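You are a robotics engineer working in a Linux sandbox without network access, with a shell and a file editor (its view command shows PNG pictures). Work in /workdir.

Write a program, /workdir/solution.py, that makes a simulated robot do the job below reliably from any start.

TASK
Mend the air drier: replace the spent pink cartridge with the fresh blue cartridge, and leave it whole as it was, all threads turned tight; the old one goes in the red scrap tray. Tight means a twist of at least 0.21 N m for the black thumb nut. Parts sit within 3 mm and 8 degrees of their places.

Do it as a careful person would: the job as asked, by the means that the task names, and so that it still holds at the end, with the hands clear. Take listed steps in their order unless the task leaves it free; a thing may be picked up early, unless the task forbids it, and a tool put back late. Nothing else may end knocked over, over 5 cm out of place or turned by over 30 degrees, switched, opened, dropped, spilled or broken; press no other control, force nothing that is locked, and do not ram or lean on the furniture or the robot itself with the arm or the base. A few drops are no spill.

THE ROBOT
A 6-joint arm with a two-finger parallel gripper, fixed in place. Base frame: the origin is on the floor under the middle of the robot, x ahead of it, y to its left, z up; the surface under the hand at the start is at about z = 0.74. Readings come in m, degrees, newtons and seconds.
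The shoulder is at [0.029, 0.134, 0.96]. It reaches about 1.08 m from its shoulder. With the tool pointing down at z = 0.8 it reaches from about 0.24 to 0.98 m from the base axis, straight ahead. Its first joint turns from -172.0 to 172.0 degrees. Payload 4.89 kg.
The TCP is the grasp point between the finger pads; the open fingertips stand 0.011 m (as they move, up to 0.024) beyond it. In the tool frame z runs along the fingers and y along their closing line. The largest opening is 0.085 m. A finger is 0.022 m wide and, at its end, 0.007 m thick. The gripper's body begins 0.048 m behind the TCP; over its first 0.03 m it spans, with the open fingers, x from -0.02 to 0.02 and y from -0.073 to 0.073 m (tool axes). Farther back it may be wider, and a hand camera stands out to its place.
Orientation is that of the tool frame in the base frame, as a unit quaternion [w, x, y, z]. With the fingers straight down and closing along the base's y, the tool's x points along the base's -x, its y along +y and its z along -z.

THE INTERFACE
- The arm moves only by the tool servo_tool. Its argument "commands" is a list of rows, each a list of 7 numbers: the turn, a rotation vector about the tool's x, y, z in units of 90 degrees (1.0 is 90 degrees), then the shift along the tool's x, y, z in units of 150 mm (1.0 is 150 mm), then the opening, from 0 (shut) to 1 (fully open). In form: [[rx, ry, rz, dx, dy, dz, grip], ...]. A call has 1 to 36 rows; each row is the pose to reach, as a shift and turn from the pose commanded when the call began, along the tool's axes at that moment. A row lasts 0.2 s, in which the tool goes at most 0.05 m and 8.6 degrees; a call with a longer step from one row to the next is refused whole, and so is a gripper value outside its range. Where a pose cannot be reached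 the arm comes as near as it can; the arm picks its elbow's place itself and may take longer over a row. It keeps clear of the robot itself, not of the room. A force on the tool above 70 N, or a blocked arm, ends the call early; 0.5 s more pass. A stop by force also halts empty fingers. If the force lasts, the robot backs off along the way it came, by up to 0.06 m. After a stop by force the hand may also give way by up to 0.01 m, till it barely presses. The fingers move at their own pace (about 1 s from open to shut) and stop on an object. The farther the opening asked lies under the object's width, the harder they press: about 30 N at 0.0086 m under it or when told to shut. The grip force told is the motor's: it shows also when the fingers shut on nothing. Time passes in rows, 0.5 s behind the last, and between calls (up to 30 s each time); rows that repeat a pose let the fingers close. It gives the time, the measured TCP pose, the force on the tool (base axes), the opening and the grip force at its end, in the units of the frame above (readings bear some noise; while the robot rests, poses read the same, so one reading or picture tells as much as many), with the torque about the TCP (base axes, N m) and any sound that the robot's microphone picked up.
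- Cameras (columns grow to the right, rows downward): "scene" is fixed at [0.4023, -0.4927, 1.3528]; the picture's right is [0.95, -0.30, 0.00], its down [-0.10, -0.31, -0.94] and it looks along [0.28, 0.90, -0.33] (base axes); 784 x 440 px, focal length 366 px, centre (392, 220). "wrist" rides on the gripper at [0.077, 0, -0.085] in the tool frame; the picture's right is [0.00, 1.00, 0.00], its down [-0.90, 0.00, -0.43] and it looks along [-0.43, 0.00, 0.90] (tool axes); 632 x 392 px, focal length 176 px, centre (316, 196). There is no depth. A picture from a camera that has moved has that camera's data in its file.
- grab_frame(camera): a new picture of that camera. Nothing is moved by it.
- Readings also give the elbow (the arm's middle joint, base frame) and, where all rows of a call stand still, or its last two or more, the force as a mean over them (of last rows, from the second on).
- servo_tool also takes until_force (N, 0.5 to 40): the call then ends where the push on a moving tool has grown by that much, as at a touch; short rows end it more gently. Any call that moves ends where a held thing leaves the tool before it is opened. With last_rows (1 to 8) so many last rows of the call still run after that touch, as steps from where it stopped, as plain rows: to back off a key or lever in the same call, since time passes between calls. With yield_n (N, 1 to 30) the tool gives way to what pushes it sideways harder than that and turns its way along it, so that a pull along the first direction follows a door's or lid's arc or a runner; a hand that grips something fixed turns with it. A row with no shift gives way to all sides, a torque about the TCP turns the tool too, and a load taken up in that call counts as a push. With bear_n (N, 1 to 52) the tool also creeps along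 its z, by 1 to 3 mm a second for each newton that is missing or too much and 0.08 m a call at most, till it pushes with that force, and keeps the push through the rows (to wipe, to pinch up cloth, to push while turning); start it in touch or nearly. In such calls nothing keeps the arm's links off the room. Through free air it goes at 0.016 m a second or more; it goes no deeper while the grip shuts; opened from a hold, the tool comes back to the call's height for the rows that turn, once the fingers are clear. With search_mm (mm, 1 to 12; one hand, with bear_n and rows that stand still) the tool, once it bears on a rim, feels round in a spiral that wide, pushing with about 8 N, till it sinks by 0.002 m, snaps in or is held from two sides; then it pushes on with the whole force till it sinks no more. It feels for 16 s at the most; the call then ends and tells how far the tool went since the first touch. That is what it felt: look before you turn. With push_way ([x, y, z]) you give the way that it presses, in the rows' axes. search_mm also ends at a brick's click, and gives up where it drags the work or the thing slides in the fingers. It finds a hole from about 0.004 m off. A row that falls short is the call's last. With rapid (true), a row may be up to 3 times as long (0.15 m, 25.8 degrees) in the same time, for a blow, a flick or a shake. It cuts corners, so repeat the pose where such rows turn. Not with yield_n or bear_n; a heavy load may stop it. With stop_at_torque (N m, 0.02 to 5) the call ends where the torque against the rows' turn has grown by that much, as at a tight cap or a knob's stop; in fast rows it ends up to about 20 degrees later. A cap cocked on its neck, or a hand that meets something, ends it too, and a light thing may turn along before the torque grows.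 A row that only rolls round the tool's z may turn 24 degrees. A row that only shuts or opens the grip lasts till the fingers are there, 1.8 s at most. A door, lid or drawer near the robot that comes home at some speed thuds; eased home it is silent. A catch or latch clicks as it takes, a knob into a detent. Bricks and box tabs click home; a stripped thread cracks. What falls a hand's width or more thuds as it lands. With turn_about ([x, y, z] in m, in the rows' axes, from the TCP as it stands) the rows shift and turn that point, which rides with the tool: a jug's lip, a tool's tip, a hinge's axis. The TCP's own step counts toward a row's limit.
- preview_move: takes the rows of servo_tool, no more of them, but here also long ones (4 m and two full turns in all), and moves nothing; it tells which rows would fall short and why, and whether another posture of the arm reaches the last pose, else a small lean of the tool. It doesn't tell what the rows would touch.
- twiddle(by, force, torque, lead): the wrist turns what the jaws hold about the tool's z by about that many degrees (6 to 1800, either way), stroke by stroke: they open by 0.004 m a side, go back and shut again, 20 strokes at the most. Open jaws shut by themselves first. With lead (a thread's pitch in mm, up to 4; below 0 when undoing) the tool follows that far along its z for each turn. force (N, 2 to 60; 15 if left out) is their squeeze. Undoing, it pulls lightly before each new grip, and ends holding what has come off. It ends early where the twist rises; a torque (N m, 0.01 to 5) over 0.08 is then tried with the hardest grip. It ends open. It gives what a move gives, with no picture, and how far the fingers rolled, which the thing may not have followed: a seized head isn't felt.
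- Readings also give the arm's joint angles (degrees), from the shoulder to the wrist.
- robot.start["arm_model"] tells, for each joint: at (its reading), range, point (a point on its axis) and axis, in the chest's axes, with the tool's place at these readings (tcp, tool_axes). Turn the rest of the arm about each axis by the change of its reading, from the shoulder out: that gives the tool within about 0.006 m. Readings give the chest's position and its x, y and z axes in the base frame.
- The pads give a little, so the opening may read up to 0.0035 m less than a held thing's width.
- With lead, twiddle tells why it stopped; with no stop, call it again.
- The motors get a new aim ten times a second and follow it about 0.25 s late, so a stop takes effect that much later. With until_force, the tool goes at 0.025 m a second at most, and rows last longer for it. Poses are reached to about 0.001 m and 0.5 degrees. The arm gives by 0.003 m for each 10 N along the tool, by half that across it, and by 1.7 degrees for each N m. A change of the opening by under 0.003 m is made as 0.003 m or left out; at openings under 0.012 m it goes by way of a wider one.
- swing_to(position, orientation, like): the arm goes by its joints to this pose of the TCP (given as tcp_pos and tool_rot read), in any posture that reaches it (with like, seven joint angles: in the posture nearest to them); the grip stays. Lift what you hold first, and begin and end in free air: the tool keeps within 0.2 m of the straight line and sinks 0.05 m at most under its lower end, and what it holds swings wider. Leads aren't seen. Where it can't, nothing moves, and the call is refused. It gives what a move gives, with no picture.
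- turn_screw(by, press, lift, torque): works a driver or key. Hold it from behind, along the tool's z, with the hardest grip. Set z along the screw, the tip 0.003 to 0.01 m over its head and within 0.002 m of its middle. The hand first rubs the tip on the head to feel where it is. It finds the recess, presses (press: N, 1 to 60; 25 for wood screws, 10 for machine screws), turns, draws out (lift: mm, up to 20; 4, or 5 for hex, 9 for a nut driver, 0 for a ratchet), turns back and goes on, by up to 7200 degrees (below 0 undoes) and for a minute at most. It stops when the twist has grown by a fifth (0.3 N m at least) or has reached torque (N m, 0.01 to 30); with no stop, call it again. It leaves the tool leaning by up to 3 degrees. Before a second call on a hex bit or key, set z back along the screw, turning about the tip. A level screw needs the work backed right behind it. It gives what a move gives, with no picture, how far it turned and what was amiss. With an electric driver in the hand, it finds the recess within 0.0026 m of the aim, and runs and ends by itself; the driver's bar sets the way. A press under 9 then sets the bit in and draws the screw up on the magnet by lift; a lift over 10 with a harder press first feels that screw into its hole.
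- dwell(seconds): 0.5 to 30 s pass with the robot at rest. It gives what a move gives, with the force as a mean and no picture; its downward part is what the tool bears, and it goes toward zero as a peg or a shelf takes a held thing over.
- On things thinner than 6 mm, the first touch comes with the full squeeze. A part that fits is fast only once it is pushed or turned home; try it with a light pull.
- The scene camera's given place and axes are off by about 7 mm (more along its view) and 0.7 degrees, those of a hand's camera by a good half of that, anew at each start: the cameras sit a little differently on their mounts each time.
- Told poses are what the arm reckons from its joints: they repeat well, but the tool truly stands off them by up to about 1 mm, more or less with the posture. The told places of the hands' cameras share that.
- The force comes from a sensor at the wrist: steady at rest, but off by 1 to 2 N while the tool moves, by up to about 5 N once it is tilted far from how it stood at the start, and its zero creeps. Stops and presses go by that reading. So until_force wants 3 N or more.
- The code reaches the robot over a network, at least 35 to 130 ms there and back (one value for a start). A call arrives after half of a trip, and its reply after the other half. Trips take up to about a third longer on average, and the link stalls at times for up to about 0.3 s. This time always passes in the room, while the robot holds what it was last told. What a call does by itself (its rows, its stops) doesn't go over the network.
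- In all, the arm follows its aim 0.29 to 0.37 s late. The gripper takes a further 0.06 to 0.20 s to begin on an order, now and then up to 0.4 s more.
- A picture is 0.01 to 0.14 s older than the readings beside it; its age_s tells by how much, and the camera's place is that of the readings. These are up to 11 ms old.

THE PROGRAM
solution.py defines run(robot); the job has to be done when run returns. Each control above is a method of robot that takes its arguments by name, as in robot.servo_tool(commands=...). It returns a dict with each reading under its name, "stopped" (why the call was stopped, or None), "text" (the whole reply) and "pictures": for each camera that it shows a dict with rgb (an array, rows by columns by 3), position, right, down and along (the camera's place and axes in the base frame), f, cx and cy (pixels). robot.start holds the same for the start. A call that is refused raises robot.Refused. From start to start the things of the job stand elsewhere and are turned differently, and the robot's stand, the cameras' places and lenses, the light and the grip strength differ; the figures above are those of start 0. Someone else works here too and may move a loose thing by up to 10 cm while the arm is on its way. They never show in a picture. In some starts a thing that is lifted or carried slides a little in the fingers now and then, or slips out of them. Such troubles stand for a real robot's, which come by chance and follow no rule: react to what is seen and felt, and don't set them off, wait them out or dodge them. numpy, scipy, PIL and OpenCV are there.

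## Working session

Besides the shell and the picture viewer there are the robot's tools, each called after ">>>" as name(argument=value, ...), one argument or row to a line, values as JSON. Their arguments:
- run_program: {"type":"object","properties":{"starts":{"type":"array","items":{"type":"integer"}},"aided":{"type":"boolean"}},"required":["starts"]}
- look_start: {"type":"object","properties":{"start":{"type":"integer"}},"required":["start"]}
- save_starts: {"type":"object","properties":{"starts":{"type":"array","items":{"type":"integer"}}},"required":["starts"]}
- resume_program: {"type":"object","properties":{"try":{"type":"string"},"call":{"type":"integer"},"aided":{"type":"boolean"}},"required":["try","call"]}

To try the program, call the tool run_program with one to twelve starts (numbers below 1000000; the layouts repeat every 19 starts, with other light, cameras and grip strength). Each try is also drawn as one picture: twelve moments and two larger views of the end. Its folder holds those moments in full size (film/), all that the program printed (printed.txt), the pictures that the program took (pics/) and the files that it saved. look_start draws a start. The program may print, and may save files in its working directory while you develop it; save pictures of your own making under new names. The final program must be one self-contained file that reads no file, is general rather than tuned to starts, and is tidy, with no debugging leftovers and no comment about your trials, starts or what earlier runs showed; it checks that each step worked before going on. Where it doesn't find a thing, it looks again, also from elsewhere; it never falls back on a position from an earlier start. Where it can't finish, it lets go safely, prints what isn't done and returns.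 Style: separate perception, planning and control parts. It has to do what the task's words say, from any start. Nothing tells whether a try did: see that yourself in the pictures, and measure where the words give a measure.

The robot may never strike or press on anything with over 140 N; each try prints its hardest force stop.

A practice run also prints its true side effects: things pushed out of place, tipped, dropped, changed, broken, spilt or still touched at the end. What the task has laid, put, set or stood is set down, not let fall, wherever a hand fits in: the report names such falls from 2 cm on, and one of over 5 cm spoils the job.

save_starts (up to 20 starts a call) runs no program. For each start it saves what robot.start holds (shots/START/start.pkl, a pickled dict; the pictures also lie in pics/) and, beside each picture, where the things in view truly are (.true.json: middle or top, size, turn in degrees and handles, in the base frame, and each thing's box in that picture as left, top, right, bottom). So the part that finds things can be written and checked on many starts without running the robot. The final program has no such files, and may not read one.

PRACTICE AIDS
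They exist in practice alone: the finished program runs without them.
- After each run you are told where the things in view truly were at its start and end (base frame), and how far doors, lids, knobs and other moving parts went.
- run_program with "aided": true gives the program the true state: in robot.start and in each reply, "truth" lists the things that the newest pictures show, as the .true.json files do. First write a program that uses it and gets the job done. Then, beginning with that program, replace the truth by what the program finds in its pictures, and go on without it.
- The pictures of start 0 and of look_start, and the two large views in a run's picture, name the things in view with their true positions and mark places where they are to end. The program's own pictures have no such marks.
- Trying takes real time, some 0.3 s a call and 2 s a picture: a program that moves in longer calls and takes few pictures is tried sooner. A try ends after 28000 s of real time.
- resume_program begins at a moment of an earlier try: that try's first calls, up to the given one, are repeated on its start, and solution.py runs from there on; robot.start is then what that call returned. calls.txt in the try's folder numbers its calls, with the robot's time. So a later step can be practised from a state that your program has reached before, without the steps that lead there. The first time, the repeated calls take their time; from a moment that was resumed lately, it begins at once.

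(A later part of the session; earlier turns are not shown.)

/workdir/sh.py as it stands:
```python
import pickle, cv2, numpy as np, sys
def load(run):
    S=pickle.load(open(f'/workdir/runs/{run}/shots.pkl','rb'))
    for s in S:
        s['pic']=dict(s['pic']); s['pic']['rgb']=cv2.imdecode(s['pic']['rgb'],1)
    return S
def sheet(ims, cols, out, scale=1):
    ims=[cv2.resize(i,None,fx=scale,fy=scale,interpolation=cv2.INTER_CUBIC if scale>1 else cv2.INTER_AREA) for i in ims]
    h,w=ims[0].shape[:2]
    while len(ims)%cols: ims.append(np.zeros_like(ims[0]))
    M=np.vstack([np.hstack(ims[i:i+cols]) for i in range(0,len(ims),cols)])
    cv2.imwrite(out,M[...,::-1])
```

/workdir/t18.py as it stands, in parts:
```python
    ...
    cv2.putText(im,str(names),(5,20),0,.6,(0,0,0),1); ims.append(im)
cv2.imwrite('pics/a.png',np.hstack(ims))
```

```bash
cd /workdir; ls runs/029_start2015/pics | grep png | tr '\n' ' '; echo; grep -n "grab\|twiddle" runs/029_start2015/calls.txt | cut -d: -f2 | awk '{printf $1"@"$2" "}'
```

```text
000_scene.png 000_wrist.png 002_wrist.png 005_wrist.png 007_wrist.png 010_wrist.png 013_wrist.png 015_wrist.png 032_wrist.png 037_wrist.png 044_wrist.png 050_wrist.png 057_wrist.png 062_wrist.png 070_wrist.png 075_wrist.png 076_wrist.png 079_wrist.png 085_wrist.png 095_wrist.png 099_wrist.png 107_wrist.png 110_wrist.png 112_wrist.png 114_wrist.png 116_wrist.png 119_wrist.png 120_wrist.png 123_wrist.png 128_wrist.png 140_wrist.png 143_wrist.png 149_wrist.png 159_wrist.png 162_wrist.png 169_wrist.png 172_wrist.png 174_wrist.png 176_wrist.png 178_wrist.png 180_wrist.png 181_wrist.png 185_wrist.png 190_wrist.png 
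2@4.7 4@7.3 6@11.1 8@13.8 10@21.4 12@24.9 20@111.4 21@177.4 22@240.1 24@241.8 29@252.4 35@270.7 40@282.5 46@294.6 51@305.5 57@327.4 62@336.5 63@336.7 66@341.9 71@355.3 80@378.6 83@385.7 91@402.2 93@406.1 95@410.5 97@420.2 99@424.1 101@428.3 102@429.8 105@436.3 110@448.6 120@486.5 123@492.1 128@505.3 137@528.7 140@535.3 147@551.7 149@555.9 151@559.8 153@571.0 155@575.1 157@579.1 158@581.2 161@586.4 166@598.1 177@687.8 178@754.4 179@792.4 
```

```bash
cd /workdir && python3 - <<'E'
from sh import *
ims=[]
for n in ('037','095','120','159','162','169','176','178','180'):
    im=cv2.imread(f'runs/029_start2015/pics/{n}_wrist.png')[...,::-1].copy(); cv2.putText(im,n,(65,20),0,0.6,(255,255,0),2); ims.append(im[:330,60:572])
sheet(ims,3,'pics/a.png',0.85)
E
```

```text
(no output)
```

View /workdir/pics/a.png

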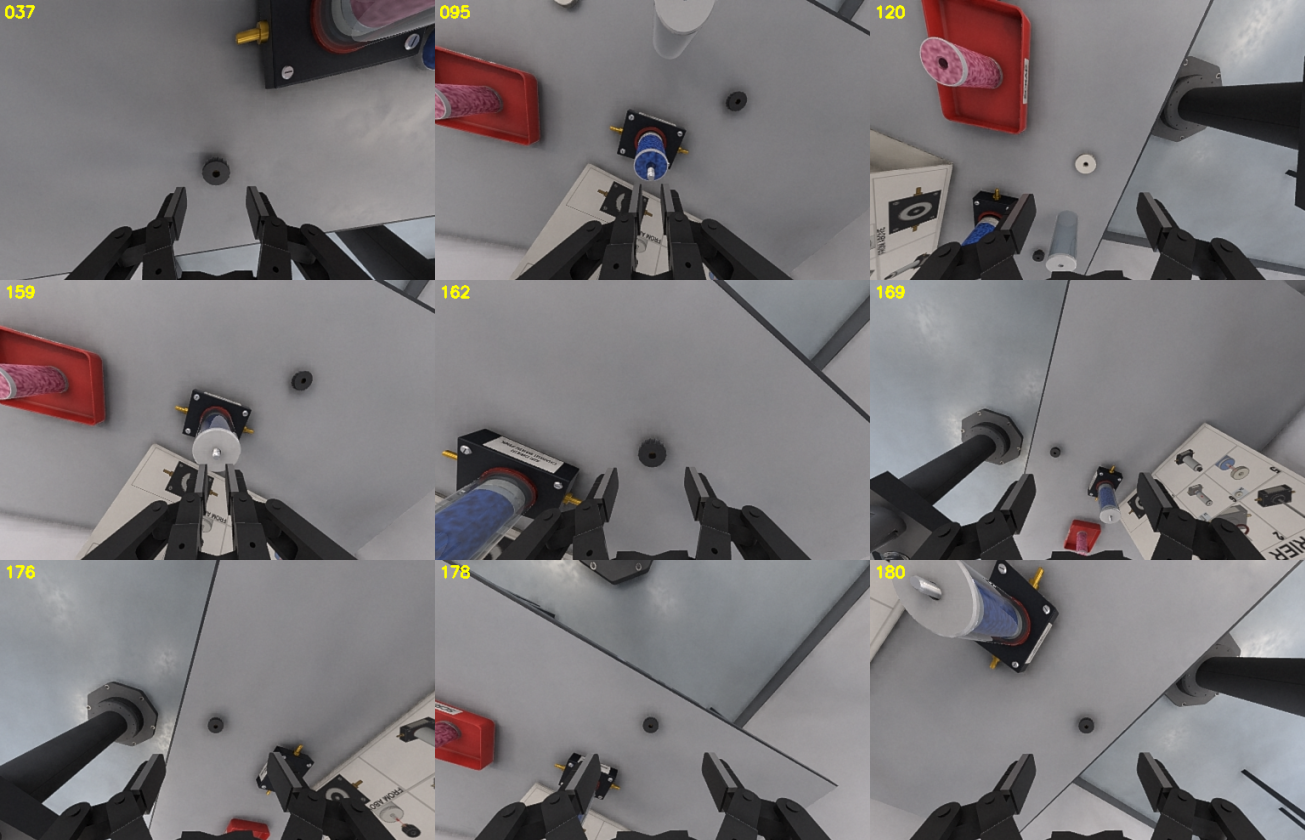

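>>> run_program(
  starts=[50021,50022,50023,50024,50025,50026,50027,50028,50029,50030,50031,50032],
)

```text
start 50021: the program ran to its end; ended at 682 s after 143 calls; force stops 0; side effects: none; picture: runs/030_start50021/film.png
truly, at the start (base frame, m): red bowl seal middle [0.762, -0.183, 0.77], turned -135.0 degrees; fresh blue cartridge middle [0.949, 0.05, 0.782], turned 134.0 degrees; clear drier hood middle [0.762, -0.183, 0.828], turned -135.0 degrees; black thumb nut middle [0.762, -0.183, 0.895], turned -135.0 degrees; spent pink cartridge middle [0.762, -0.183, 0.828], turned -135.0 degrees; drier scrap top [0.571, -0.402, 0.744], turned -132.0 degrees; red scrap tray middle [0.571, -0.402, 0.755], turned -132.0 degrees
truly, at the end (base frame, m): red bowl seal middle [0.762, -0.183, 0.77], turned -135.0 degrees; fresh blue cartridge middle [0.762, -0.182, 0.828], turned 134.0 degrees; clear drier hood middle [0.762, -0.183, 0.828], turned -135.0 degrees; black thumb nut middle [0.762, -0.183, 0.895], turned -38.0 degrees; spent pink cartridge middle [0.571, -0.402, 0.786], turned -135.0 degrees; drier scrap top [0.571, -0.402, 0.744], turned -132.0 degrees
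The drier is mended.

start 50022: the program ran to its end; ended at 2307 s after 774 calls; force stops 0; side effects: none; picture: runs/030_start50022/film.png
truly, at the start (base frame, m): red bowl seal middle [0.798, -0.218, 0.77], turned -135.0 degrees; felt pad middle [0.798, -0.218, 0.781], turned -135.0 degrees; fresh blue cartridge middle [0.925, -0.216, 0.782], turned 43.0 degrees; clear drier hood middle [0.798, -0.218, 0.828], turned -135.0 degrees; black thumb nut middle [0.798, -0.218, 0.895], turned -135.0 degrees; spent pink cartridge middle [0.798, -0.218, 0.828], turned -135.0 degrees; drier scrap top [0.607, -0.437, 0.744], turned -132.0 degrees
truly, at the end (base frame, m): red bowl seal middle [0.798, -0.218, 0.77], turned -135.0 degrees; felt pad middle [0.798, -0.218, 0.781], turned -135.0 degrees; fresh blue cartridge middle [0.798, -0.217, 0.828], turned 42.0 degrees; clear drier hood middle [0.798, -0.218, 0.828], turned -135.0 degrees; black thumb nut middle [0.798, -0.218, 0.895], turned -34.0 degrees; spent pink cartridge middle [0.712, -0.406, 0.761], turned 26.0 degrees; drier scrap top [0.597, -0.441, 0.744], turned -133.0 degrees
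Setback: the spent cartridge has left the fingers.
Setback: the fingers missed the spent cartridge.
Setback: the fingers missed the spent cartridge.
Setback: the fingers missed the spent cartridge.
Setback: the fingers missed the spent cartridge.
Setback: the fingers missed the spent cartridge.
Setback: the fingers missed the spent cartridge.
Setback: the fingers missed the spent cartridge.
Setback: the fingers missed the spent cartridge.
Setback: the fingers missed the spent cartridge.
Setback: the fingers missed the spent cartridge.
Setback: the fingers missed the spent cartridge.
Setback: the fingers missed the spent cartridge.
Setback: the fingers missed the spent cartridge.
Setback: the fingers missed the spent cartridge.
Setback: the fingers missed the spent cartridge.
Setback: the fingers missed the spent cartridge.
Setback: the fingers missed the spent cartridge.
Setback: the fingers missed the spent cartridge.
Setback: the fingers missed the spent cartridge.
Setback: the fingers missed the spent cartridge.
Setback: the fingers missed the spent cartridge.
Setback: the fingers missed the spent cartridge.
Setback: the fingers missed the spent cartridge.
Setback: the fingers missed the spent cartridge.
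Setback: the fingers missed the spent cartridge.
Setback: the fingers missed the spent cartridge.
Setback: the fingers missed the spent cartridge.
Setback: the fingers missed the spent cartridge.
Setback: the fingers missed the spent cartridge.
Setback: the fingers missed the thumb nut.
Setback: the thumb nut has left the fingers.
Not done: put the spent cartridge in the tray.

start 50023: the program ran to its end; ended at 673 s after 142 calls; force stops 0; side effects: none; picture: runs/030_start50023/film.png
truly, at the start (base frame, m): red bowl seal middle [0.727, -0.218, 0.77], turned -135.0 degrees; felt pad middle [0.727, -0.218, 0.781], turned -135.0 degrees; fresh blue cartridge middle [0.833, -0.084, 0.782], turned -91.0 degrees; clear drier hood middle [0.727, -0.218, 0.828], turned -135.0 degrees; black thumb nut middle [0.727, -0.218, 0.895], turned -135.0 degrees; spent pink cartridge middle [0.727, -0.218, 0.828], turned -135.0 degrees; drier scrap top [0.536, -0.437, 0.744], turned -132.0 degrees; red scrap tray middle [0.536, -0.437, 0.755], turned -132.0 degrees
truly, at the end (base frame, m): red bowl seal middle [0.727, -0.218, 0.77], turned -135.0 degrees; felt pad middle [0.727, -0.218, 0.781], turned -135.0 degrees; fresh blue cartridge middle [0.727, -0.218, 0.828], turned -91.0 degrees; clear drier hood middle [0.727, -0.218, 0.828], turned -135.0 degrees; black thumb nut middle [0.727, -0.218, 0.895], turned -55.0 degrees; spent pink cartridge middle [0.535, -0.437, 0.786], turned -135.0 degrees; drier scrap top [0.536, -0.437, 0.744], turned -132.0 degrees
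The drier is mended.

start 50024: the program ran to its end; ended at 679 s after 144 calls; force stops 0; side effects: none; picture: runs/030_start50024/film.png
truly, at the start (base frame, m): red bowl seal middle [0.833, -0.253, 0.77], turned -135.0 degrees; fresh blue cartridge middle [0.956, -0.247, 0.782], turned 86.0 degrees; clear drier hood middle [0.833, -0.253, 0.828], turned -135.0 degrees; black thumb nut middle [0.833, -0.253, 0.895], turned -135.0 degrees; spent pink cartridge middle [0.833, -0.253, 0.828], turned -135.0 degrees; drier scrap top [0.642, -0.472, 0.744], turned -132.0 degrees
truly, at the end (base frame, m): red bowl seal middle [0.833, -0.253, 0.77], turned -135.0 degrees; fresh blue cartridge middle [0.833, -0.253, 0.828], turned 86.0 degrees; clear drier hood middle [0.833, -0.254, 0.828], turned -135.0 degrees; black thumb nut middle [0.833, -0.253, 0.895], turned -38.0 degrees; spent pink cartridge middle [0.64, -0.47, 0.786], turned -135.0 degrees; drier scrap top [0.642, -0.472, 0.744], turned -132.0 degrees
The drier is mended.

start 50025: the program ran to its end; ended at 678 s after 143 calls; force stops 0; side effects: none; picture: runs/030_start50025/film.png
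truly, at the start (base frame, m): red bowl seal middle [0.768, 0.41, 0.77], turned -90.0 degrees; fresh blue cartridge middle [0.8, 0.256, 0.782], turned 73.0 degrees; clear drier hood middle [0.768, 0.41, 0.828], turned -90.0 degrees; black thumb nut middle [0.768, 0.41, 0.895], turned -90.0 degrees; spent pink cartridge middle [0.768, 0.41, 0.828], turned -90.0 degrees; drier scrap top [0.788, 0.12, 0.744], turned -87.0 degrees
truly, at the end (base frame, m): red bowl seal middle [0.768, 0.41, 0.77], turned -90.0 degrees; fresh blue cartridge middle [0.768, 0.41, 0.828], turned 71.0 degrees; clear drier hood middle [0.768, 0.409, 0.828], turned -90.0 degrees; black thumb nut middle [0.768, 0.41, 0.895], turned -9.0 degrees; spent pink cartridge middle [0.788, 0.122, 0.786], turned -90.0 degrees; drier scrap top [0.788, 0.12, 0.744], turned -87.0 degrees
The drier is mended.

start 50026: the program ran to its end; ended at 695 s after 143 calls; force stops 0; side effects: none; picture: runs/030_start50026/film.png
truly, at the start (base frame, m): red bowl seal middle [0.762, -0.182, 0.77], turned -135.0 degrees; fresh blue cartridge middle [0.713, 0.006, 0.782], turned -177.0 degrees; clear drier hood middle [0.762, -0.182, 0.828], turned -135.0 degrees; black thumb nut middle [0.762, -0.182, 0.895], turned -135.0 degrees; spent pink cartridge middle [0.762, -0.182, 0.828], turned -135.0 degrees; drier scrap top [0.571, -0.402, 0.744], turned -132.0 degrees
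truly, at the end (base frame, m): red bowl seal middle [0.762, -0.183, 0.77], turned -135.0 degrees; fresh blue cartridge middle [0.762, -0.182, 0.828], turned -178.0 degrees; clear drier hood middle [0.763, -0.182, 0.828], turned -135.0 degrees; black thumb nut middle [0.762, -0.182, 0.895], turned -42.0 degrees; spent pink cartridge middle [0.571, -0.403, 0.786], turned -135.0 degrees; drier scrap top [0.571, -0.402, 0.744], turned -132.0 degrees
The drier is mended.

start 50027: the program ran to its end; ended at 695 s after 143 calls; force stops 0; side effects: none; picture: runs/030_start50027/film.png
truly, at the start (base frame, m): red bowl seal middle [0.668, 0.41, 0.77], turned -90.0 degrees; fresh blue cartridge middle [0.562, 0.534, 0.782], turned 79.0 degrees; clear drier hood middle [0.668, 0.41, 0.828], turned -90.0 degrees; black thumb nut middle [0.668, 0.41, 0.895], turned -90.0 degrees; spent pink cartridge middle [0.668, 0.41, 0.828], turned -90.0 degrees; drier scrap top [0.688, 0.12, 0.744], turned -87.0 degrees
truly, at the end (base frame, m): red bowl seal middle [0.668, 0.41, 0.77], turned -90.0 degrees; fresh blue cartridge middle [0.668, 0.41, 0.828], turned 79.0 degrees; clear drier hood middle [0.668, 0.41, 0.828], turned -90.0 degrees; black thumb nut middle [0.668, 0.41, 0.895], turned -32.0 degrees; spent pink cartridge middle [0.688, 0.122, 0.786], turned -90.0 degrees; drier scrap top [0.688, 0.12, 0.744], turned -87.0 degrees; leaflet middle [0.87, 0.489, 0.873], turned -85.0 degrees; red scrap tray middle [0.688, 0.12, 0.755], turned -87.0 degrees
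The drier is mended.

start 50028: the program ran to its end; ended at 702 s after 144 calls; force stops 0; side effects: none; picture: runs/030_start50028/film.png
truly, at the start (base frame, m): red bowl seal middle [0.798, -0.218, 0.77], turned -135.0 degrees; fresh blue cartridge middle [0.698, -0.264, 0.782], turned -25.0 degrees; clear drier hood middle [0.798, -0.218, 0.828], turned -135.0 degrees; black thumb nut middle [0.798, -0.218, 0.895], turned -135.0 degrees; spent pink cartridge middle [0.798, -0.218, 0.828], turned -135.0 degrees; drier scrap top [0.607, -0.437, 0.744], turned -132.0 degrees; red scrap tray middle [0.607, -0.437, 0.755], turned -132.0 degrees
truly, at the end (base frame, m): red bowl seal middle [0.798, -0.218, 0.77], turned -135.0 degrees; fresh blue cartridge middle [0.798, -0.218, 0.828], turned -26.0 degrees; clear drier hood middle [0.798, -0.218, 0.828], turned -130.0 degrees; black thumb nut middle [0.798, -0.218, 0.895], turned -37.0 degrees; spent pink cartridge middle [0.606, -0.438, 0.786], turned -131.0 degrees; drier scrap top [0.607, -0.437, 0.744], turned -132.0 degrees
The drier is mended.

start 50029: the program ran to its end; ended at 747 s after 162 calls; force stops 0; side effects: none; picture: runs/030_start50029/film.png
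truly, at the start (base frame, m): red bowl seal middle [0.618, 0.41, 0.77], turned -90.0 degrees; felt pad middle [0.618, 0.41, 0.781], turned -90.0 degrees; fresh blue cartridge middle [0.582, 0.551, 0.782], turned 160.0 degrees; clear drier hood middle [0.618, 0.41, 0.828], turned -90.0 degrees; black thumb nut middle [0.618, 0.41, 0.895], turned -90.0 degrees; spent pink cartridge middle [0.618, 0.41, 0.828], turned -90.0 degrees; drier scrap top [0.638, 0.12, 0.744], turned -87.0 degrees
truly, at the end (base frame, m): red bowl seal middle [0.618, 0.41, 0.77], turned -90.0 degrees; fresh blue cartridge middle [0.619, 0.41, 0.828], turned 160.0 degrees; clear drier hood middle [0.618, 0.411, 0.828], turned -90.0 degrees; black thumb nut middle [0.618, 0.41, 0.895], turned -40.0 degrees; spent pink cartridge middle [0.638, 0.122, 0.786], turned -90.0 degrees; drier scrap top [0.638, 0.12, 0.744], turned -87.0 degrees; red scrap tray middle [0.638, 0.12, 0.755], turned -87.0 degrees
Setback: the fingers missed the thumb nut.
The drier is mended.

start 50030: the program ran to its end; ended at 678 s after 142 calls; force stops 0; side effects: none; picture: runs/030_start50030/film.png
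truly, at the start (base frame, m): red bowl seal middle [0.868, -0.288, 0.77], turned -135.0 degrees; fresh blue cartridge middle [0.794, -0.395, 0.782], turned -114.0 degrees; clear drier hood middle [0.868, -0.288, 0.828], turned -135.0 degrees; black thumb nut middle [0.868, -0.288, 0.895], turned -135.0 degrees; spent pink cartridge middle [0.868, -0.288, 0.828], turned -135.0 degrees; drier scrap top [0.677, -0.508, 0.744], turned -132.0 degrees
truly, at the end (base frame, m): red bowl seal middle [0.868, -0.289, 0.77], turned -135.0 degrees; fresh blue cartridge middle [0.868, -0.288, 0.828], turned -115.0 degrees; clear drier hood middle [0.869, -0.29, 0.828], turned 135.0 degrees; black thumb nut middle [0.868, -0.288, 0.895], turned -49.0 degrees; spent pink cartridge middle [0.676, -0.505, 0.786], turned -135.0 degrees; drier scrap top [0.677, -0.508, 0.744], turned -132.0 degrees
The drier is mended.

start 50031: the program ran to its end; ended at 654 s after 141 calls; force stops 0; side effects: none; picture: runs/030_start50031/film.png
truly, at the start (base frame, m): red bowl seal middle [0.833, -0.253, 0.77], turned -135.0 degrees; fresh blue cartridge middle [0.671, -0.314, 0.782], turned -104.0 degrees; clear drier hood middle [0.833, -0.253, 0.828], turned -135.0 degrees; black thumb nut middle [0.833, -0.253, 0.895], turned -135.0 degrees; spent pink cartridge middle [0.833, -0.253, 0.828], turned -135.0 degrees; drier scrap top [0.642, -0.472, 0.744], turned -132.0 degrees
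truly, at the end (base frame, m): red bowl seal middle [0.833, -0.253, 0.77], turned -135.0 degrees; fresh blue cartridge middle [0.833, -0.254, 0.828], turned -104.0 degrees; clear drier hood middle [0.833, -0.253, 0.828], turned -130.0 degrees; black thumb nut middle [0.833, -0.253, 0.895], turned -36.0 degrees; spent pink cartridge middle [0.641, -0.474, 0.786], turned -135.0 degrees; drier scrap top [0.642, -0.472, 0.744], turned -132.0 degrees
The drier is mended.

start 50032: the program ran to its end; ended at 791 s after 185 calls; force stops 0; side effects: none; picture: runs/030_start50032/film.png
truly, at the start (base frame, m): red bowl seal middle [0.324, 0.762, 0.77], turned -45.0 degrees; fresh blue cartridge middle [0.109, 0.945, 0.782], turned 123.0 degrees; clear drier hood middle [0.324, 0.762, 0.828], turned -45.0 degrees; black thumb nut middle [0.324, 0.762, 0.895], turned -45.0 degrees; spent pink cartridge middle [0.324, 0.762, 0.828], turned -45.0 degrees; drier scrap top [0.543, 0.571, 0.744], turned -42.0 degrees
truly, at the end (base frame, m): red bowl seal middle [0.324, 0.762, 0.77], turned -45.0 degrees; fresh blue cartridge middle [0.323, 0.762, 0.828], turned 125.0 degrees; clear drier hood middle [0.324, 0.763, 0.828], turned -45.0 degrees; black thumb nut middle [0.324, 0.762, 0.895], turned 48.0 degrees; spent pink cartridge middle [0.544, 0.571, 0.786], turned -45.0 degrees; drier scrap top [0.543, 0.571, 0.744], turned -42.0 degrees; leaflet middle [0.436, 0.931, 0.873], turned -57.0 degrees
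Setback: the hood has left the fingers.
Setback: the felt pad has left the fingers.
Setback: the fresh cartridge has left the fingers.
The drier is mended.
```

```bash
cd /workdir && ls runs | tail -5 && ls runs/030_start50022 runs/030_start50022/pics | head -60 && cat runs/030_start50022/printed.txt | head -50 && wc -l src/*.py solution.py
```

```text
030_start50028
030_start50029
030_start50030
030_start50031
030_start50032
runs/030_start50022:
calls.txt
film
film.png
pics
printed.txt
solution.py

runs/030_start50022/pics:
000_scene.json
000_scene.png
000_wrist.json
000_wrist.png
002_wrist.json
002_wrist.png
005_wrist.json
005_wrist.png
007_wrist.json
007_wrist.png
010_wrist.json
010_wrist.png
013_wrist.json
013_wrist.png
015_wrist.json
015_wrist.png
032_wrist.json
032_wrist.png
037_wrist.json
037_wrist.png
044_wrist.json
044_wrist.png
050_wrist.json
050_wrist.png
057_wrist.json
057_wrist.png
062_wrist.json
062_wrist.png
074_wrist.json
074_wrist.png
076_wrist.json
076_wrist.png
078_wrist.json
078_wrist.png
081_wrist.json
081_wrist.png
083_wrist.json
083_wrist.png
085_wrist.json
085_wrist.png
086_wrist.json
086_wrist.png
096_wrist.json
096_wrist.png
098_wrist.json
098_wrist.png
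101_wrist.json
101_wrist.png
103_wrist.json
103_wrist.png
105_wrist.json
Setback: the spent cartridge has left the fingers.
Setback: the fingers missed the spent cartridge.
Setback: the fingers missed the spent cartridge.
Setback: the fingers missed the spent cartridge.
Setback: the fingers missed the spent cartridge.
Setback: the fingers missed the spent cartridge.
Setback: the fingers missed the spent cartridge.
Setback: the fingers missed the spent cartridge.
Setback: the fingers missed the spent cartridge.
Setback: the fingers missed the spent cartridge.
Setback: the fingers missed the spent cartridge.
Setback: the fingers missed the spent cartridge.
Setback: the fingers missed the spent cartridge.
Setback: the fingers missed the spent cartridge.
Setback: the fingers missed the spent cartridge.
Setback: the fingers missed the spent cartridge.
Setback: the fingers missed the spent cartridge.
Setback: the fingers missed the spent cartridge.
Setback: the fingers missed the spent cartridge.
Setback: the fingers missed the spent cartridge.
Setback: the fingers missed the spent cartridge.
Setback: the fingers missed the spent cartridge.
Setback: the fingers missed the spent cartridge.
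Setback: the fingers missed the spent cartridge.
Setback: the fingers missed the spent cartridge.
Setback: the fingers missed the spent cartridge.
Setback: the fingers missed the spent cartridge.
Setback: the fingers missed the spent cartridge.
Setback: the fingers missed the spent cartridge.
Setback: the fingers missed the spent cartridge.
Setback: the fingers missed the thumb nut.
Setback: the thumb nut has left the fingers.
Not done: put the spent cartridge in the tray.
   173 src/a_head.py
   251 src/b_percept.py
    69 src/c_percept2.py
   128 src/c_percept3.py
   396 src/d_plan.py
   579 src/e_control.py
    61 src/z_dev.py
  1596 solution.py
  3253 total
```

```bash
cd /workdir && cat src/a_head.py src/d_plan.py
```

```text
"""Replace the cartridge of the air drier.

The drier is a stack on a tie rod: seal, felt pad, cartridge, felt pad, hood, thumb nut.
Lengths are in metres, angles in degrees, forces in newtons.
"""
from contextlib import suppress
from dataclasses import dataclass, replace
from functools import cached_property, partial
from itertools import dropwhile, islice, pairwise, product

import cv2
import numpy as np
from scipy import ndimage
from scipy.optimize import least_squares, minimize
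from scipy.spatial.transform import Rotation

UP = np.array([0.0, 0.0, 1.0])
NOMINAL_BENCH = 0.74
CLEARANCE = 0.02


@dataclass(frozen=True)
class Part:
    """A round part of the drier."""
    name: str
    pieces: tuple   # its cylinders from the top down, each as (radius, length, look)
    leans: tuple    # how far its axis may stand off upright when it rests on the bench
    seat: float     # height of its foot over the bench when fitted
    depth: float    # how far under its top the TCP grips it
    squeeze: float  # the opening to ask for when holding it
    sure: float     # the score from which on a match in close views is believed

    @property
    def radius(self):
        return self.pieces[0][0]

    @property
    def looks(self):
        return self.pieces[0][2]

    @cached_property
    def height(self):
        return sum(length for _, length, _ in self.pieces)

    @property
    def opening(self):
        """The opening at which the fingers pass it freely."""
        return 2 * self.radius + 0.022

    @property
    def slack(self):
        """How far it can slide down in the fingers before it leaves them."""
        return self.depth + fingertip_reach(2 * self.radius)

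    @property
    def headroom(self):
        """How high it is carried over what it must not touch."""
        return max(CLEARANCE, self.slack + 0.004)

    def rise(self, lean):
        """The height of its top over its lowest point at this lean."""
        up, out = np.cos(np.radians(lean)), abs(np.sin(np.radians(lean)))
        depths = np.cumsum([length for _, length, _ in self.pieces])
        return max(max(depth * up, (depth - length) * up) + radius * out
                   for (radius, length, _), depth in zip(self.pieces, depths))


def cartridge(name, colour):
    pieces = tuple((0.021, length, colour) for length in (0.005, 0.074, 0.005))
    return Part(name, pieces, (0, 90), seat=0.046, depth=0.010, squeeze=0.0, sure=0.33)


NUT = Part("thumb nut", ((0.0153, 0.0113, "dark"), (0.0095, 0.0087, "brass")), (0, 46, 90, 180),
           seat=0.145, depth=-0.006, squeeze=0.0, sure=0.42)
HOOD = Part("hood", ((0.028, 0.005, "light"), (0.028, 0.108, "clear")), (0, 72, 90, 108, 180),
            seat=0.032, depth=0.012, squeeze=0.0, sure=0.25)
PAD = Part("felt pad", ((0.021, 0.009, "light"),), (0, 45, 90),
           seat=0.130, depth=-0.0155, squeeze=0.0365, sure=0.5)
SPENT = cartridge("spent cartridge", "pink")
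FRESH = cartridge("fresh cartridge", "blue")
OLD_STACK = (SPENT, PAD, HOOD, NUT)
NEW_STACK = (FRESH, PAD, HOOD, NUT)

BORE_RADIUS = 0.0046
ROD_TOP, NUT_ENTRY = 0.158, 0.006
DRIER_TOP = NUT.seat + NUT.height
BLOCK_SIZE, BLOCK_TOP, PORT_REACH = np.array([0.11, 0.082]), 0.028, 0.075
TRAY_SIZE, TRAY_RIM, TRAY_FLOOR = np.array([0.16, 0.12]), 0.03, 0.004
LEAFLET_SIZE, LEAFLET_SLOPE = np.array([0.19, 0.42]), 2.0
THREAD_PITCH_MM = 1.25
TIGHT_TORQUE = 0.32

MOST_ROUNDS = 60

MAX_OPENING, FEELER_OPENING, FINGER_WIDTH = 0.085, 0.016, 0.022
WRIST_RADIUS, EASY_REACH = 0.065, 0.84
PALM_PLACE = np.array([0.0, 0.0, -0.068])
CAMERA_PLACE = np.array([0.0768, 0.0, -0.0851])
CAMERA_AXES = np.array([[0, 1, 0], [-0.90265, 0, -0.43037], [-0.43037, 0, 0.90265]]).T


class Setback(Exception):
    """A step went wrong and can be tried again."""


class Impasse(Exception):
    """A step cannot be done."""


def unit(vector):
    return vector / np.linalg.norm(vector, axis=-1, keepdims=True)


def heading(angle):
    """The level unit vector(s) at this azimuth."""
    angle = np.radians(angle)
    return np.stack([np.cos(angle), np.sin(angle), np.zeros_like(angle)], axis=-1)


def azimuth_of(vector):
    return np.degrees(np.arctan2(vector[1], vector[0]))


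def at_height(point, z):
    return np.array([point[0], point[1], z])


def apart(a, b):
    """The level distance between points."""
    return np.linalg.norm(np.asarray(a)[..., :2] - np.asarray(b)[..., :2], axis=-1)


def beyond(offsets, angle, size):
    """How far these offsets from its middle lie outside a level rectangle with this azimuth and size."""
    return (np.abs(offsets @ heading(np.array([angle, angle + 90])).T) - size / 2).max(axis=-1)


def wrap(angle):
    return (angle + 180.0) % 360.0 - 180.0


@dataclass(frozen=True)
class Lie:
    """How a round part lies: the middle of its top face, and its axis from foot to top."""
    top: np.ndarray
    axis: np.ndarray

    @classmethod
    def standing(cls, part, foot):
        return cls(foot + UP * part.height, UP)

    @classmethod
    def resting(cls, part, point, lean, azimuth):
        """The part at rest with its middle over this point, its top leaning toward the azimuth."""
        axis = np.cos(np.radians(lean)) * UP + np.sin(np.radians(lean)) * heading(azimuth)
        return cls(at_height(point + axis * part.height / 2, point[2] + part.rise(lean)), axis)

    def shifted(self, shift):
        return Lie(self.top + shift, self.axis)

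    def at_depth(self, depth):
        return self.top - np.multiply.outer(depth, self.axis)

    @property
    def lean(self):
        return np.degrees(np.arccos(np.clip(self.axis[2], -1, 1)))


def fingertip_reach(opening):
    """How far the fingertips stand beyond the TCP at this opening."""
    return 0.024 - 0.013 * (opening / MAX_OPENING) ** 2.3


# ----------------------------------------------------------------------------------------------
# Planning
# ----------------------------------------------------------------------------------------------

@dataclass(frozen=True)
class Pose:
    """A tool pose. With no tilt the tool points down and the camera stands behind it, seen along yaw;
    a tilt swings the fingers forward, about their closing line."""
    place: np.ndarray
    yaw: float
    tilt: float = 0.0
    roll: float = 0.0

    @classmethod
    def from_reading(cls, reading):
        w, x, y, z = reading["tool_rot"]
        turn = Rotation.from_quat([x, y, z, w]) * Rotation.from_euler("y", 180, degrees=True)
        yaw, pitch, roll = turn.as_euler("ZYX", degrees=True)
        unwound = reading["joint angles"][0] - reading["joint angles"][-1]
        return cls(np.array(reading["tcp_pos"], float), unwound + wrap(yaw - unwound), -pitch, roll)

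    @property
    def angles(self):
        return np.array([self.yaw, self.tilt, self.roll])

    @cached_property
    def axes(self):
        return Rotation.from_euler("ZYX", self.angles * [1, -1, 1], degrees=True).as_matrix() * [-1, 1, -1]

    def locate(self, points):
        """Points of the tool frame, in the base frame."""
        return self.place + points @ self.axes.T

    def distance(self, other):
        return np.linalg.norm(other.place - self.place)

    def shifted(self, shift):
        return replace(self, place=self.place + shift)

    def at_height(self, z):
        return replace(self, place=at_height(self.place, z))

    def toward(self, other, share):
        return Pose(self.place + share * (other.place - self.place),
                    *(self.angles + share * (other.angles - self.angles)))

    def steps_to(self, other, stride):
        """Evenly spaced poses up to the other one."""
        count = max(1, int(np.ceil(self.distance(other) / stride)),
                    int(np.ceil(np.linalg.norm(other.angles - self.angles) / 8)))
        return [self.toward(other, k / count) for k in range(1, count + 1)]


@dataclass(frozen=True)
class Grasp:
    """How a part sits in the hand: its top in the tool frame, and the tilt at which it is upright."""
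    part: Part
    top: np.ndarray
    tilt: float

    @classmethod
    def of(cls, part, lie, tool):
        """The grasp on a part that the fingers have centred between them."""
        x, _, z = lie.axis @ tool.axes
        return cls(part, (lie.top - tool.place) @ tool.axes * [1, 0, 1], np.degrees(np.arctan2(-x, -z)))

    @property
    def axis(self):
        return -np.array([np.sin(np.radians(self.tilt)), 0, np.cos(np.radians(self.tilt))])

    def lie(self, tool):
        return Lie(tool.locate(self.top), tool.axes @ self.axis)

    def foot(self, tool):
        return self.lie(tool).at_depth(self.part.height)

    def clears_palm(self):
        nearest = self.top - self.axis * np.clip((self.top - PALM_PLACE) @ self.axis, 0, self.part.height)
        return np.linalg.norm(nearest - PALM_PLACE) > self.part.radius + 0.02

    def tool_for(self, point, yaw, lean=0.0):
        """The tool pose that rests the part on this point, upright or leaning along yaw."""
        tool = Pose(np.zeros(3), yaw, self.tilt - lean)
        return tool.shifted(Lie.resting(self.part, point, lean, yaw).top - self.lie(tool).top)

    def spheres(self):
        """Spheres (x, y, z, radius) in the tool frame that cover the part, with room for it to slide."""
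        part, rim = self.part, min(0.008, self.part.height / 2)
        across, length = np.cross(self.axis, [0, 1, 0]), part.height + part.headroom - CLEARANCE
        return [(*(self.top - down * self.axis + x * across + [0, y, 0]), rim)
                for down in np.linspace(rim, length - rim, int(length / 0.03) + 2)
                for x, y, _ in heading(np.arange(0.0, 360, 45)) * (part.radius - rim)]


class Reach:
    """Which poses the arm reaches in its present posture, from the link lengths of its model."""

    def __init__(self, start):
        model = start["arm_model"]
        point, axis = np.array(model["point"]), np.array(model["axis"])
        across = np.eye(3) - np.outer(axis[1], axis[1])
        self.origin = np.array(start["chest position"]) + at_height(point[0], point[1][2])
        self.length = sum(np.linalg.norm(across @ (point[a] - point[b])) for a, b in ((3, 1), (4, 3)))
        self.side = (point[6] - point[0]) @ axis[1]
        self.link = abs((point[6] - point[5]) @ axis[5])
        self.hand = abs((np.array(model["tcp"]) - point[5]) @ axis[6])

    def azimuth(self, point):
        """The first joint's angle with the wrist over this point: the yaw at which the last joint is at rest."""
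        x, y = (point - self.origin)[:2]
        return np.degrees(np.arctan2(y, x) - np.arcsin(min(1.0, self.side / np.hypot(x, y))))

    def wrist(self, pose):
        """The middles of the wrist's two housings, and the end of the forearm."""
        outer = pose.place - self.hand * pose.axes[:, 2]
        normal = heading(self.azimuth(outer) + 90)
        inner = outer - self.link * unit(np.cross(pose.axes[:, 2], normal))
        return np.array([outer, inner, inner - self.side * normal])

    def allows(self, pose):
        outer, inner, forearm = self.wrist(pose)
        azimuth, link = self.azimuth(outer), unit(outer - inner)
        last = np.degrees(np.arctan2(-pose.axes[:, 1] @ link, pose.axes[:, 1] @ np.cross(link, pose.axes[:, 2])))
        last = pose.yaw - azimuth + wrap(last - pose.yaw + azimuth)
        return (np.linalg.norm(forearm - self.origin) < self.length - 0.005 and apart(outer, self.origin) > 0.33
                and abs(last) < 168 and abs(azimuth) < 165)

    def nearest(self, pose):
        """The pose, moved toward the middle of the arm's range as far as is needed to reach it."""
        out = at_height(pose.place - self.origin, 0)
        step = 0.005 * unit(out) * np.sign(0.6 - np.linalg.norm(out))
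        return next((moved for moved in (pose.shifted(k * step) for k in range(80)) if self.allows(moved)), pose)


def finger_spheres(opening, grasp=None):
    """Spheres in the tool frame that cover the fingers and what they hold."""
    half, tip, spheres = opening / 2, fingertip_reach(opening), grasp.spheres() if grasp else []
    for side in (-1, 1):
        spheres += [(x, side * (half + 0.004), z, 0.004) for x in (-0.008, 0.008) for z in (tip - 0.004, tip - 0.018)]
        spheres += [(0, side * (half + 0.013), tip - 0.04, 0.016), (0, side * (half / 2 + 0.031), -0.06, 0.022)]
    return np.array(spheres)


def hand_spheres(opening, grasp=None):
    """Spheres in the tool frame that cover the whole hand, its camera and what it holds."""
    return np.array([*finger_spheres(opening, grasp), (0, 0, -0.11, 0.045), (0, 0, -0.16, 0.045), (0, 0, -0.075, 0.03),
                     (0.085, 0, -0.098, 0.026), (0.055, 0, -0.112, 0.02), (-0.05, 0, -0.115, 0.028)])


class Scene:
    """What stands on the bench, and how the hand gets about among it."""

    def __init__(self, reach, drier):
        self.reach = reach
        self.drier = drier
        self.bench = drier[2]
        self.stack = {part: self.seated(part) for part in OLD_STACK}
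        self.loose = {}     # how the parts off the rod lie
        self.missing = {}   # where the foot of each lost part was last
        self.block = self.tray = self.leaflet = self.grid = self.room = self.inland = None

    def seated(self, part):
        return Lie.standing(part, self.drier + UP * part.seat)

    @property
    def topmost(self):
        return list(self.stack)[-1]

    def forget(self, part):
        self.stack.pop(part, None)
        self.loose.pop(part, None)

    def is_off(self, part):
        """Whether the part is neither on the rod nor on top of the hood."""
        on_hood = part in self.loose and self.loose[part].top[2] > self.bench + NUT.seat - 0.003
        return part not in self.stack and not on_hood

    def is_home(self, part):
        return part in self.stack and abs(self.stack[part].top[2] - self.seated(part).top[2]) < 0.002

    def in_tray(self, part):
        if part not in self.loose or self.tray is None:
            return False
        ends = self.loose[part].at_depth(np.array([0, part.height]))
        lowest = self.loose[part].top[2] - part.rise(self.loose[part].lean)
        return beyond(ends - self.tray[0], self.tray[1], TRAY_SIZE).max() < 0 and lowest < self.bench + 0.012

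    def stands(self, part):
        """Whether the part stands upright on the bare bench."""
        lie = self.loose[part]
        return lie.lean < 15 and abs(lie.top[2] - part.height - self.bench) < 0.008 and not self.in_tray(part)

    def is_over_block(self, point):
        return beyond(point - self.drier, self.block, BLOCK_SIZE) < 0.003

    def is_possible(self, part, lie):
        """Whether the part can lie so: not in the bench, not in the drier, not a drawing on the leaflet."""
        middle = lie.at_depth(part.height / 2)
        if self.leaflet is not None:
            foot, lean = self.leaflet
            if beyond(middle - foot - heading(lean) * LEAFLET_SIZE[0] / 2, lean, LEAFLET_SIZE) < 0.003:
                return False
        if self.is_over_block(middle) and middle[2] < self.bench + BLOCK_TOP:
            return False
        return apart(middle, self.drier) > 0.02 and lie.top[2] - part.rise(lie.lean) > self.bench - 0.008

    def shows_another(self, eye, point, part):
        """Whether the top of some other thing lies on the line from the eye through this point."""
        tops = [lie.top for other, lie in (self.stack | self.loose).items() if other is not part]
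        offsets = np.array([*tops, self.drier + UP * SPENT.seat]) - eye
        return np.linalg.norm(np.cross(offsets, unit(point - eye)), axis=1).min() < 0.015

    def obstacles(self, without=()):
        """Upright cylinders (x, y, radius, top) that cover the things, save those named."""
        along, across = heading(np.array([self.block, self.block + 90]))
        length, width = BLOCK_SIZE / 2 - 0.008
        posts = [(self.drier + x * along + y * across, 0.01, self.bench + BLOCK_TOP)
                 for x in np.linspace(-length, length, 9) for y in np.linspace(-width, width, 7)]
        posts += [(self.drier + x * along, 0.006, self.bench + 0.02) for x in np.linspace(-PORT_REACH, PORT_REACH, 15)]
        if "stack" not in without:
            posts += [(self.drier, 0.004, self.bench + ROD_TOP), (self.drier, 0.021, self.bench + SPENT.seat)]
            posts += [(self.drier, part.radius, lie.top[2]) for part, lie in self.stack.items()]
        for part, lie in self.loose.items():
            if part not in without:
                posts += [(point, part.radius, point[2] + part.radius * apart(lie.axis, UP))
                          for point in lie.at_depth(np.linspace(0, part.height, 5))]
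        if self.tray is not None:
            middle, angle = self.tray
            sides = heading(np.array([angle, angle + 90])) * TRAY_SIZE[:, None] / 2
            for share in np.linspace(-1, 1, 13):
                posts += [(middle + share * a + sign * b, 0.006, self.bench + TRAY_RIM)
                          for a, b in (sides, sides[::-1]) for sign in (-1, 1)]
        if self.leaflet is not None:
            foot, lean = self.leaflet
            edge = foot + np.outer(np.linspace(-0.5, 0.5, 22) * LEAFLET_SIZE[1], heading(lean + 90))
            posts += [(point + depth * heading(lean), 0.012, self.bench + LEAFLET_SLOPE * depth)
                      for point in edge for depth in np.arange(0.01, 0.15, 0.02)]
        return np.array([(place[0], place[1], radius, top) for place, radius, top in posts])

    def gap(self, pose, spheres, obstacles):
        """The least gap between the obstacles and the hand and wrist; -1 out of reach or in the bench."""
        centres = np.vstack([pose.locate(spheres[:, :3]), self.reach.wrist(pose)])[:, None]
        radii = np.append(spheres[:, 3], [WRIST_RADIUS] * 3)[:, None]
        if (centres[..., 2] - radii).min() < self.bench - 0.005 or not self.reach.allows(pose):
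            return -1.0
        beside = np.maximum(apart(centres, obstacles) - obstacles[:, 2], 0)
        above = np.maximum(centres[..., 2] - obstacles[:, 3], 0)
        return float((np.hypot(beside, above) - radii).min())

    def route(self, start, goal, spheres, levels):
        """A path that keeps clear of everything, and as near as it can to the levels given for its two ends."""
        obstacles, line = self.obstacles(), [start, *start.steps_to(goal, 0.02)]
        ends = [(end.place, self.gap(end, spheres, obstacles)) for end in (start, goal)]
        if ends[1][1] == -1:
            raise Setback("the hand cannot get there")

        def clear_height(pose, level):
            wanted = min(CLEARANCE, *(max(gap, 0.0) + apart(pose.place, place) / 2 for place, gap in ends)) - 0.002
            options = []
            for z in np.arange(level, max(level, self.bench + 0.36) + 0.001, 0.005):
                options.append((self.gap(self.reach.nearest(pose.at_height(z)), spheres, obstacles), z))
                if options[-1][0] >= wanted:
                    return z
            if max(options)[0] < 0.004:
                raise Setback("there is no clear way for the hand")
            return max(options)[1]

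        heights = [clear_height(pose, level) for pose, level in zip(line, np.linspace(*levels, len(line)))]
        heights = ndimage.maximum_filter1d(heights, 5)
        corners = [start, *(pose.at_height(z) for pose, z in zip(line, heights)), goal]
        path = [pose for a, b in pairwise(corners) if a.distance(b) > 0.002 or any(a.angles != b.angles)
                for pose in a.steps_to(b, 0.025)]
        return [self.reach.nearest(pose) for pose in (*path, goal, goal)]

    def clearest(self, options, spheres, without=()):
        """Of (effort, poses) options, the poses that best combine little effort with room for the hand, if any."""
        obstacles, best = self.obstacles(without), (np.inf, None)
        for effort, poses in sorted(options, key=lambda option: option[0]):
            if effort >= best[0]:
                break
            gap = min(self.gap(pose, spheres, obstacles) for pose in poses)
            if gap > 0.002:
                best = min(best, (effort + 1200 * max(0.0, CLEARANCE - gap), poses), key=lambda option: option[0])
        return best[1]

    def yaws(self, point, liked=None):
        """Yaws for the tool at this point, each with its effort: the turn from the liked one, or from rest."""
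        rest = self.reach.azimuth(point)
        liked = rest if liked is None else liked
        return [(abs(turn) / 15, liked + turn) for turn in range(-330, 331, 15) if abs(liked + turn - rest) < 166]

    def upright_grip(self, part, lie, lift, turn):
        """A pose to grip a standing part in, turned about so far from the wrist's rest, and the same lifted."""
        over_rod = self.drier + UP * (ROD_TOP + part.headroom + part.height - part.depth + 0.003)
        tilts = [tilt for tilt in (range(-30, 31, 10) if part.depth > 0 else [0])
                 if any(self.reach.allows(Pose(over_rod, yaw, tilt)) for _, yaw in self.yaws(over_rod))]
        grips = [(effort + abs(tilt) / 2.5, Pose(lie.top - UP * part.depth, yaw, tilt))
                 for effort, yaw in self.yaws(lie.top, self.reach.azimuth(lie.top) + turn) for tilt in tilts]
        options = [(effort, [pose, pose.shifted(UP * lift)]) for effort, pose in grips]
        return self.clearest(options, hand_spheres(part.opening), ["stack" if part in self.stack else part])

    def grips_round(self, part):
        """Poses, each with its effort, in which the fingers would close across the axis of a fallen part."""
        lie, tip = self.loose[part], fingertip_reach(2 * part.radius)
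        wide = sum(length for radius, length, _ in part.pieces if radius == part.radius)
        waist, floor = min(0.025, wide / 2), max(self.bench, lie.top[2] - part.rise(lie.lean))
        rest = self.reach.azimuth(lie.top)
        for turn in wrap(azimuth_of(lie.axis) - rest + np.arange(0, 360, 15)):
            skew = abs(lie.axis @ heading(rest + turn + 90))
            if skew > min(0.6, 0.03 / part.height):
                continue
            for tilt, depth in product(range(-60, 61, 5), np.unique(np.linspace(waist, wide - waist, 4).round(4))):
                pose = Pose(lie.at_depth(depth), rest + turn, tilt)
                pose = pose.shifted(pose.axes[:, 2] * (FINGER_WIDTH / 2 - tip))
                corners = pose.locate(np.array([[-FINGER_WIDTH / 2, 0, tip], [FINGER_WIDTH / 2, 0, tip]]))
                pose = pose.shifted(UP * max(0.0, floor + 0.002 - corners[:, 2].min()))
                if Grasp.of(part, lie, pose).clears_palm():
                    yield abs(turn) / 15 + 100 * depth + 300 * skew ** 2 + tilt ** 2 / 200, pose

    def rescue_grip(self, part, without=()):
        """A pose to grip a fallen part in, the same lifted, and the least lean at which it can then be set down;
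        None if the part is hemmed in."""
        grips, spheres = list(self.grips_round(part)), hand_spheres(part.opening)
        for lean in np.array([0, -1, 1]) * (45 if part is PAD else 90):
            options = []
            for effort, pose in grips:
                rest = Grasp.of(part, self.loose[part], pose).tool_for(np.zeros(3), 0.0, lean)
                if abs(rest.tilt) < 76 and (rest.locate(spheres[:, :3])[:, 2] - spheres[:, 3]).min() > -0.001:
                    options.append((effort + rest.tilt ** 2 / 200, [pose, pose.shifted(UP * 0.07)]))
            if poses := self.clearest(options, spheres, without=[part, *without]):
                return *poses, lean
        return None

    def hindrance(self, part):
        """A loose part that can be taken away to give the hand room at this hemmed-in one, if there is any."""
        others = (other for other in self.loose if other is not part and not self.in_tray(other))
        return next((other for other in others if self.rescue_grip(part, [other]) and self.rescue_grip(other)), None)

    def drag_stroke(self, part):
        """Poses for the fingertips: over a hemmed-in part, on its back, and where they have drawn it away."""
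        lie, obstacles = self.loose[part], self.obstacles([part])
        spine = lie.at_depth(np.linspace(0, part.height, 5))
        back = spine[2] + UP * (part.radius if 30 < lie.lean < 150 else part.height / 2)
        options = []
        for (effort, yaw), tilt, sign in product(self.yaws(back), (0, 20, 40), (-1, 1)):
            way, onto = 0.04 * sign * heading(yaw), Pose(back, yaw, tilt)
            edge = [FINGER_WIDTH / 2 * np.sign(tilt), 0, fingertip_reach(FEELER_OPENING)]
            onto = onto.shifted(-onto.axes @ edge - 0.1 * way)
            room = min(0.04, (apart((spine + way / 2)[:, None], obstacles) - obstacles[:, 2]).min())
            effort += tilt / 5 + 3000 * (max(apart(back + way / 2, self.reach.origin), EASY_REACH) - room)
            options.append((effort, [onto.shifted(UP * 0.03), onto, onto.shifted(way)]))
        if poses := self.clearest(options, hand_spheres(FEELER_OPENING), without=[part]):
            return poses
        raise Impasse(f"the hand cannot get at the fallen {part.name}")

    def resting_yaw(self, grasp, point, liked, lean=0.0, rise=0.06, without=()):
        """A yaw at which the hand has room to lower the held part onto this point and to let go."""
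        options = [(effort, [grasp.tool_for(point + UP * z, yaw, lean) for z in (0, rise / 2, rise)])
                   for effort, yaw in self.yaws(point, liked)]
        if poses := self.clearest(options, hand_spheres(grasp.part.opening), without):
            return poses[0].yaw
        raise Setback(f"the hand has no room to put the {grasp.part.name} there")

    def lookouts(self, point, height):
        """Clear poses, this high over a point or higher, from which the camera sees it from three sides."""
        obstacles, spheres, poses = self.obstacles(), hand_spheres(MAX_OPENING), []
        rest, turns = self.reach.azimuth(point), np.array([-100, 0, 100])
        if 0.02 < apart(point, self.drier) < 0.09:
            turns = np.sort(wrap(azimuth_of(self.drier - point) - rest + 0.7 * turns)).clip(-160, 160)
        for yaw in rest + turns:
            ray = UP - 0.45 * heading(yaw)
            options = (self.reach.nearest(Pose(point + 0.04 * heading(yaw) + z * ray, yaw))
                       for z in np.arange(height, 0.4, 0.03))
            poses += islice((pose for pose in options if self.gap(pose, spheres, obstacles) > 0.01), 1)
        return poses

    def parking_place(self, part):
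        """A free place on the bench near the drier, with room round it for the hand."""
        room = self.room.copy()
        spacing = np.full(room.shape, 0.15)
        for other, lie in self.loose.items():
            if other is not part:
                for end in lie.at_depth(np.array([0, other.height])):
                    spacing = np.minimum(spacing, apart(self.grid, end))
        if self.tray is not None:
            room = np.minimum(room, apart(self.grid, self.tray[0]) - 0.1)
        away = apart(self.grid, self.drier)
        stretch = apart(self.grid, self.reach.origin)
        cost = away + 4 * (0.15 - spacing) + 4 * np.maximum(0.14 - away, 0) + 4 * np.maximum(0.085 - room, 0)
        cost += 0.6 * np.maximum(0.22 - self.inland, 0)
        cost[(room < part.radius + 0.02) | (spacing < 0.08) | (stretch > EASY_REACH) | (stretch < 0.4)] = np.inf
        if not np.isfinite(cost.min()):
            raise Setback(f"there is no room on the bench for the {part.name}")
        return self.grid[np.unravel_index(np.argmin(cost), cost.shape)].copy()
```

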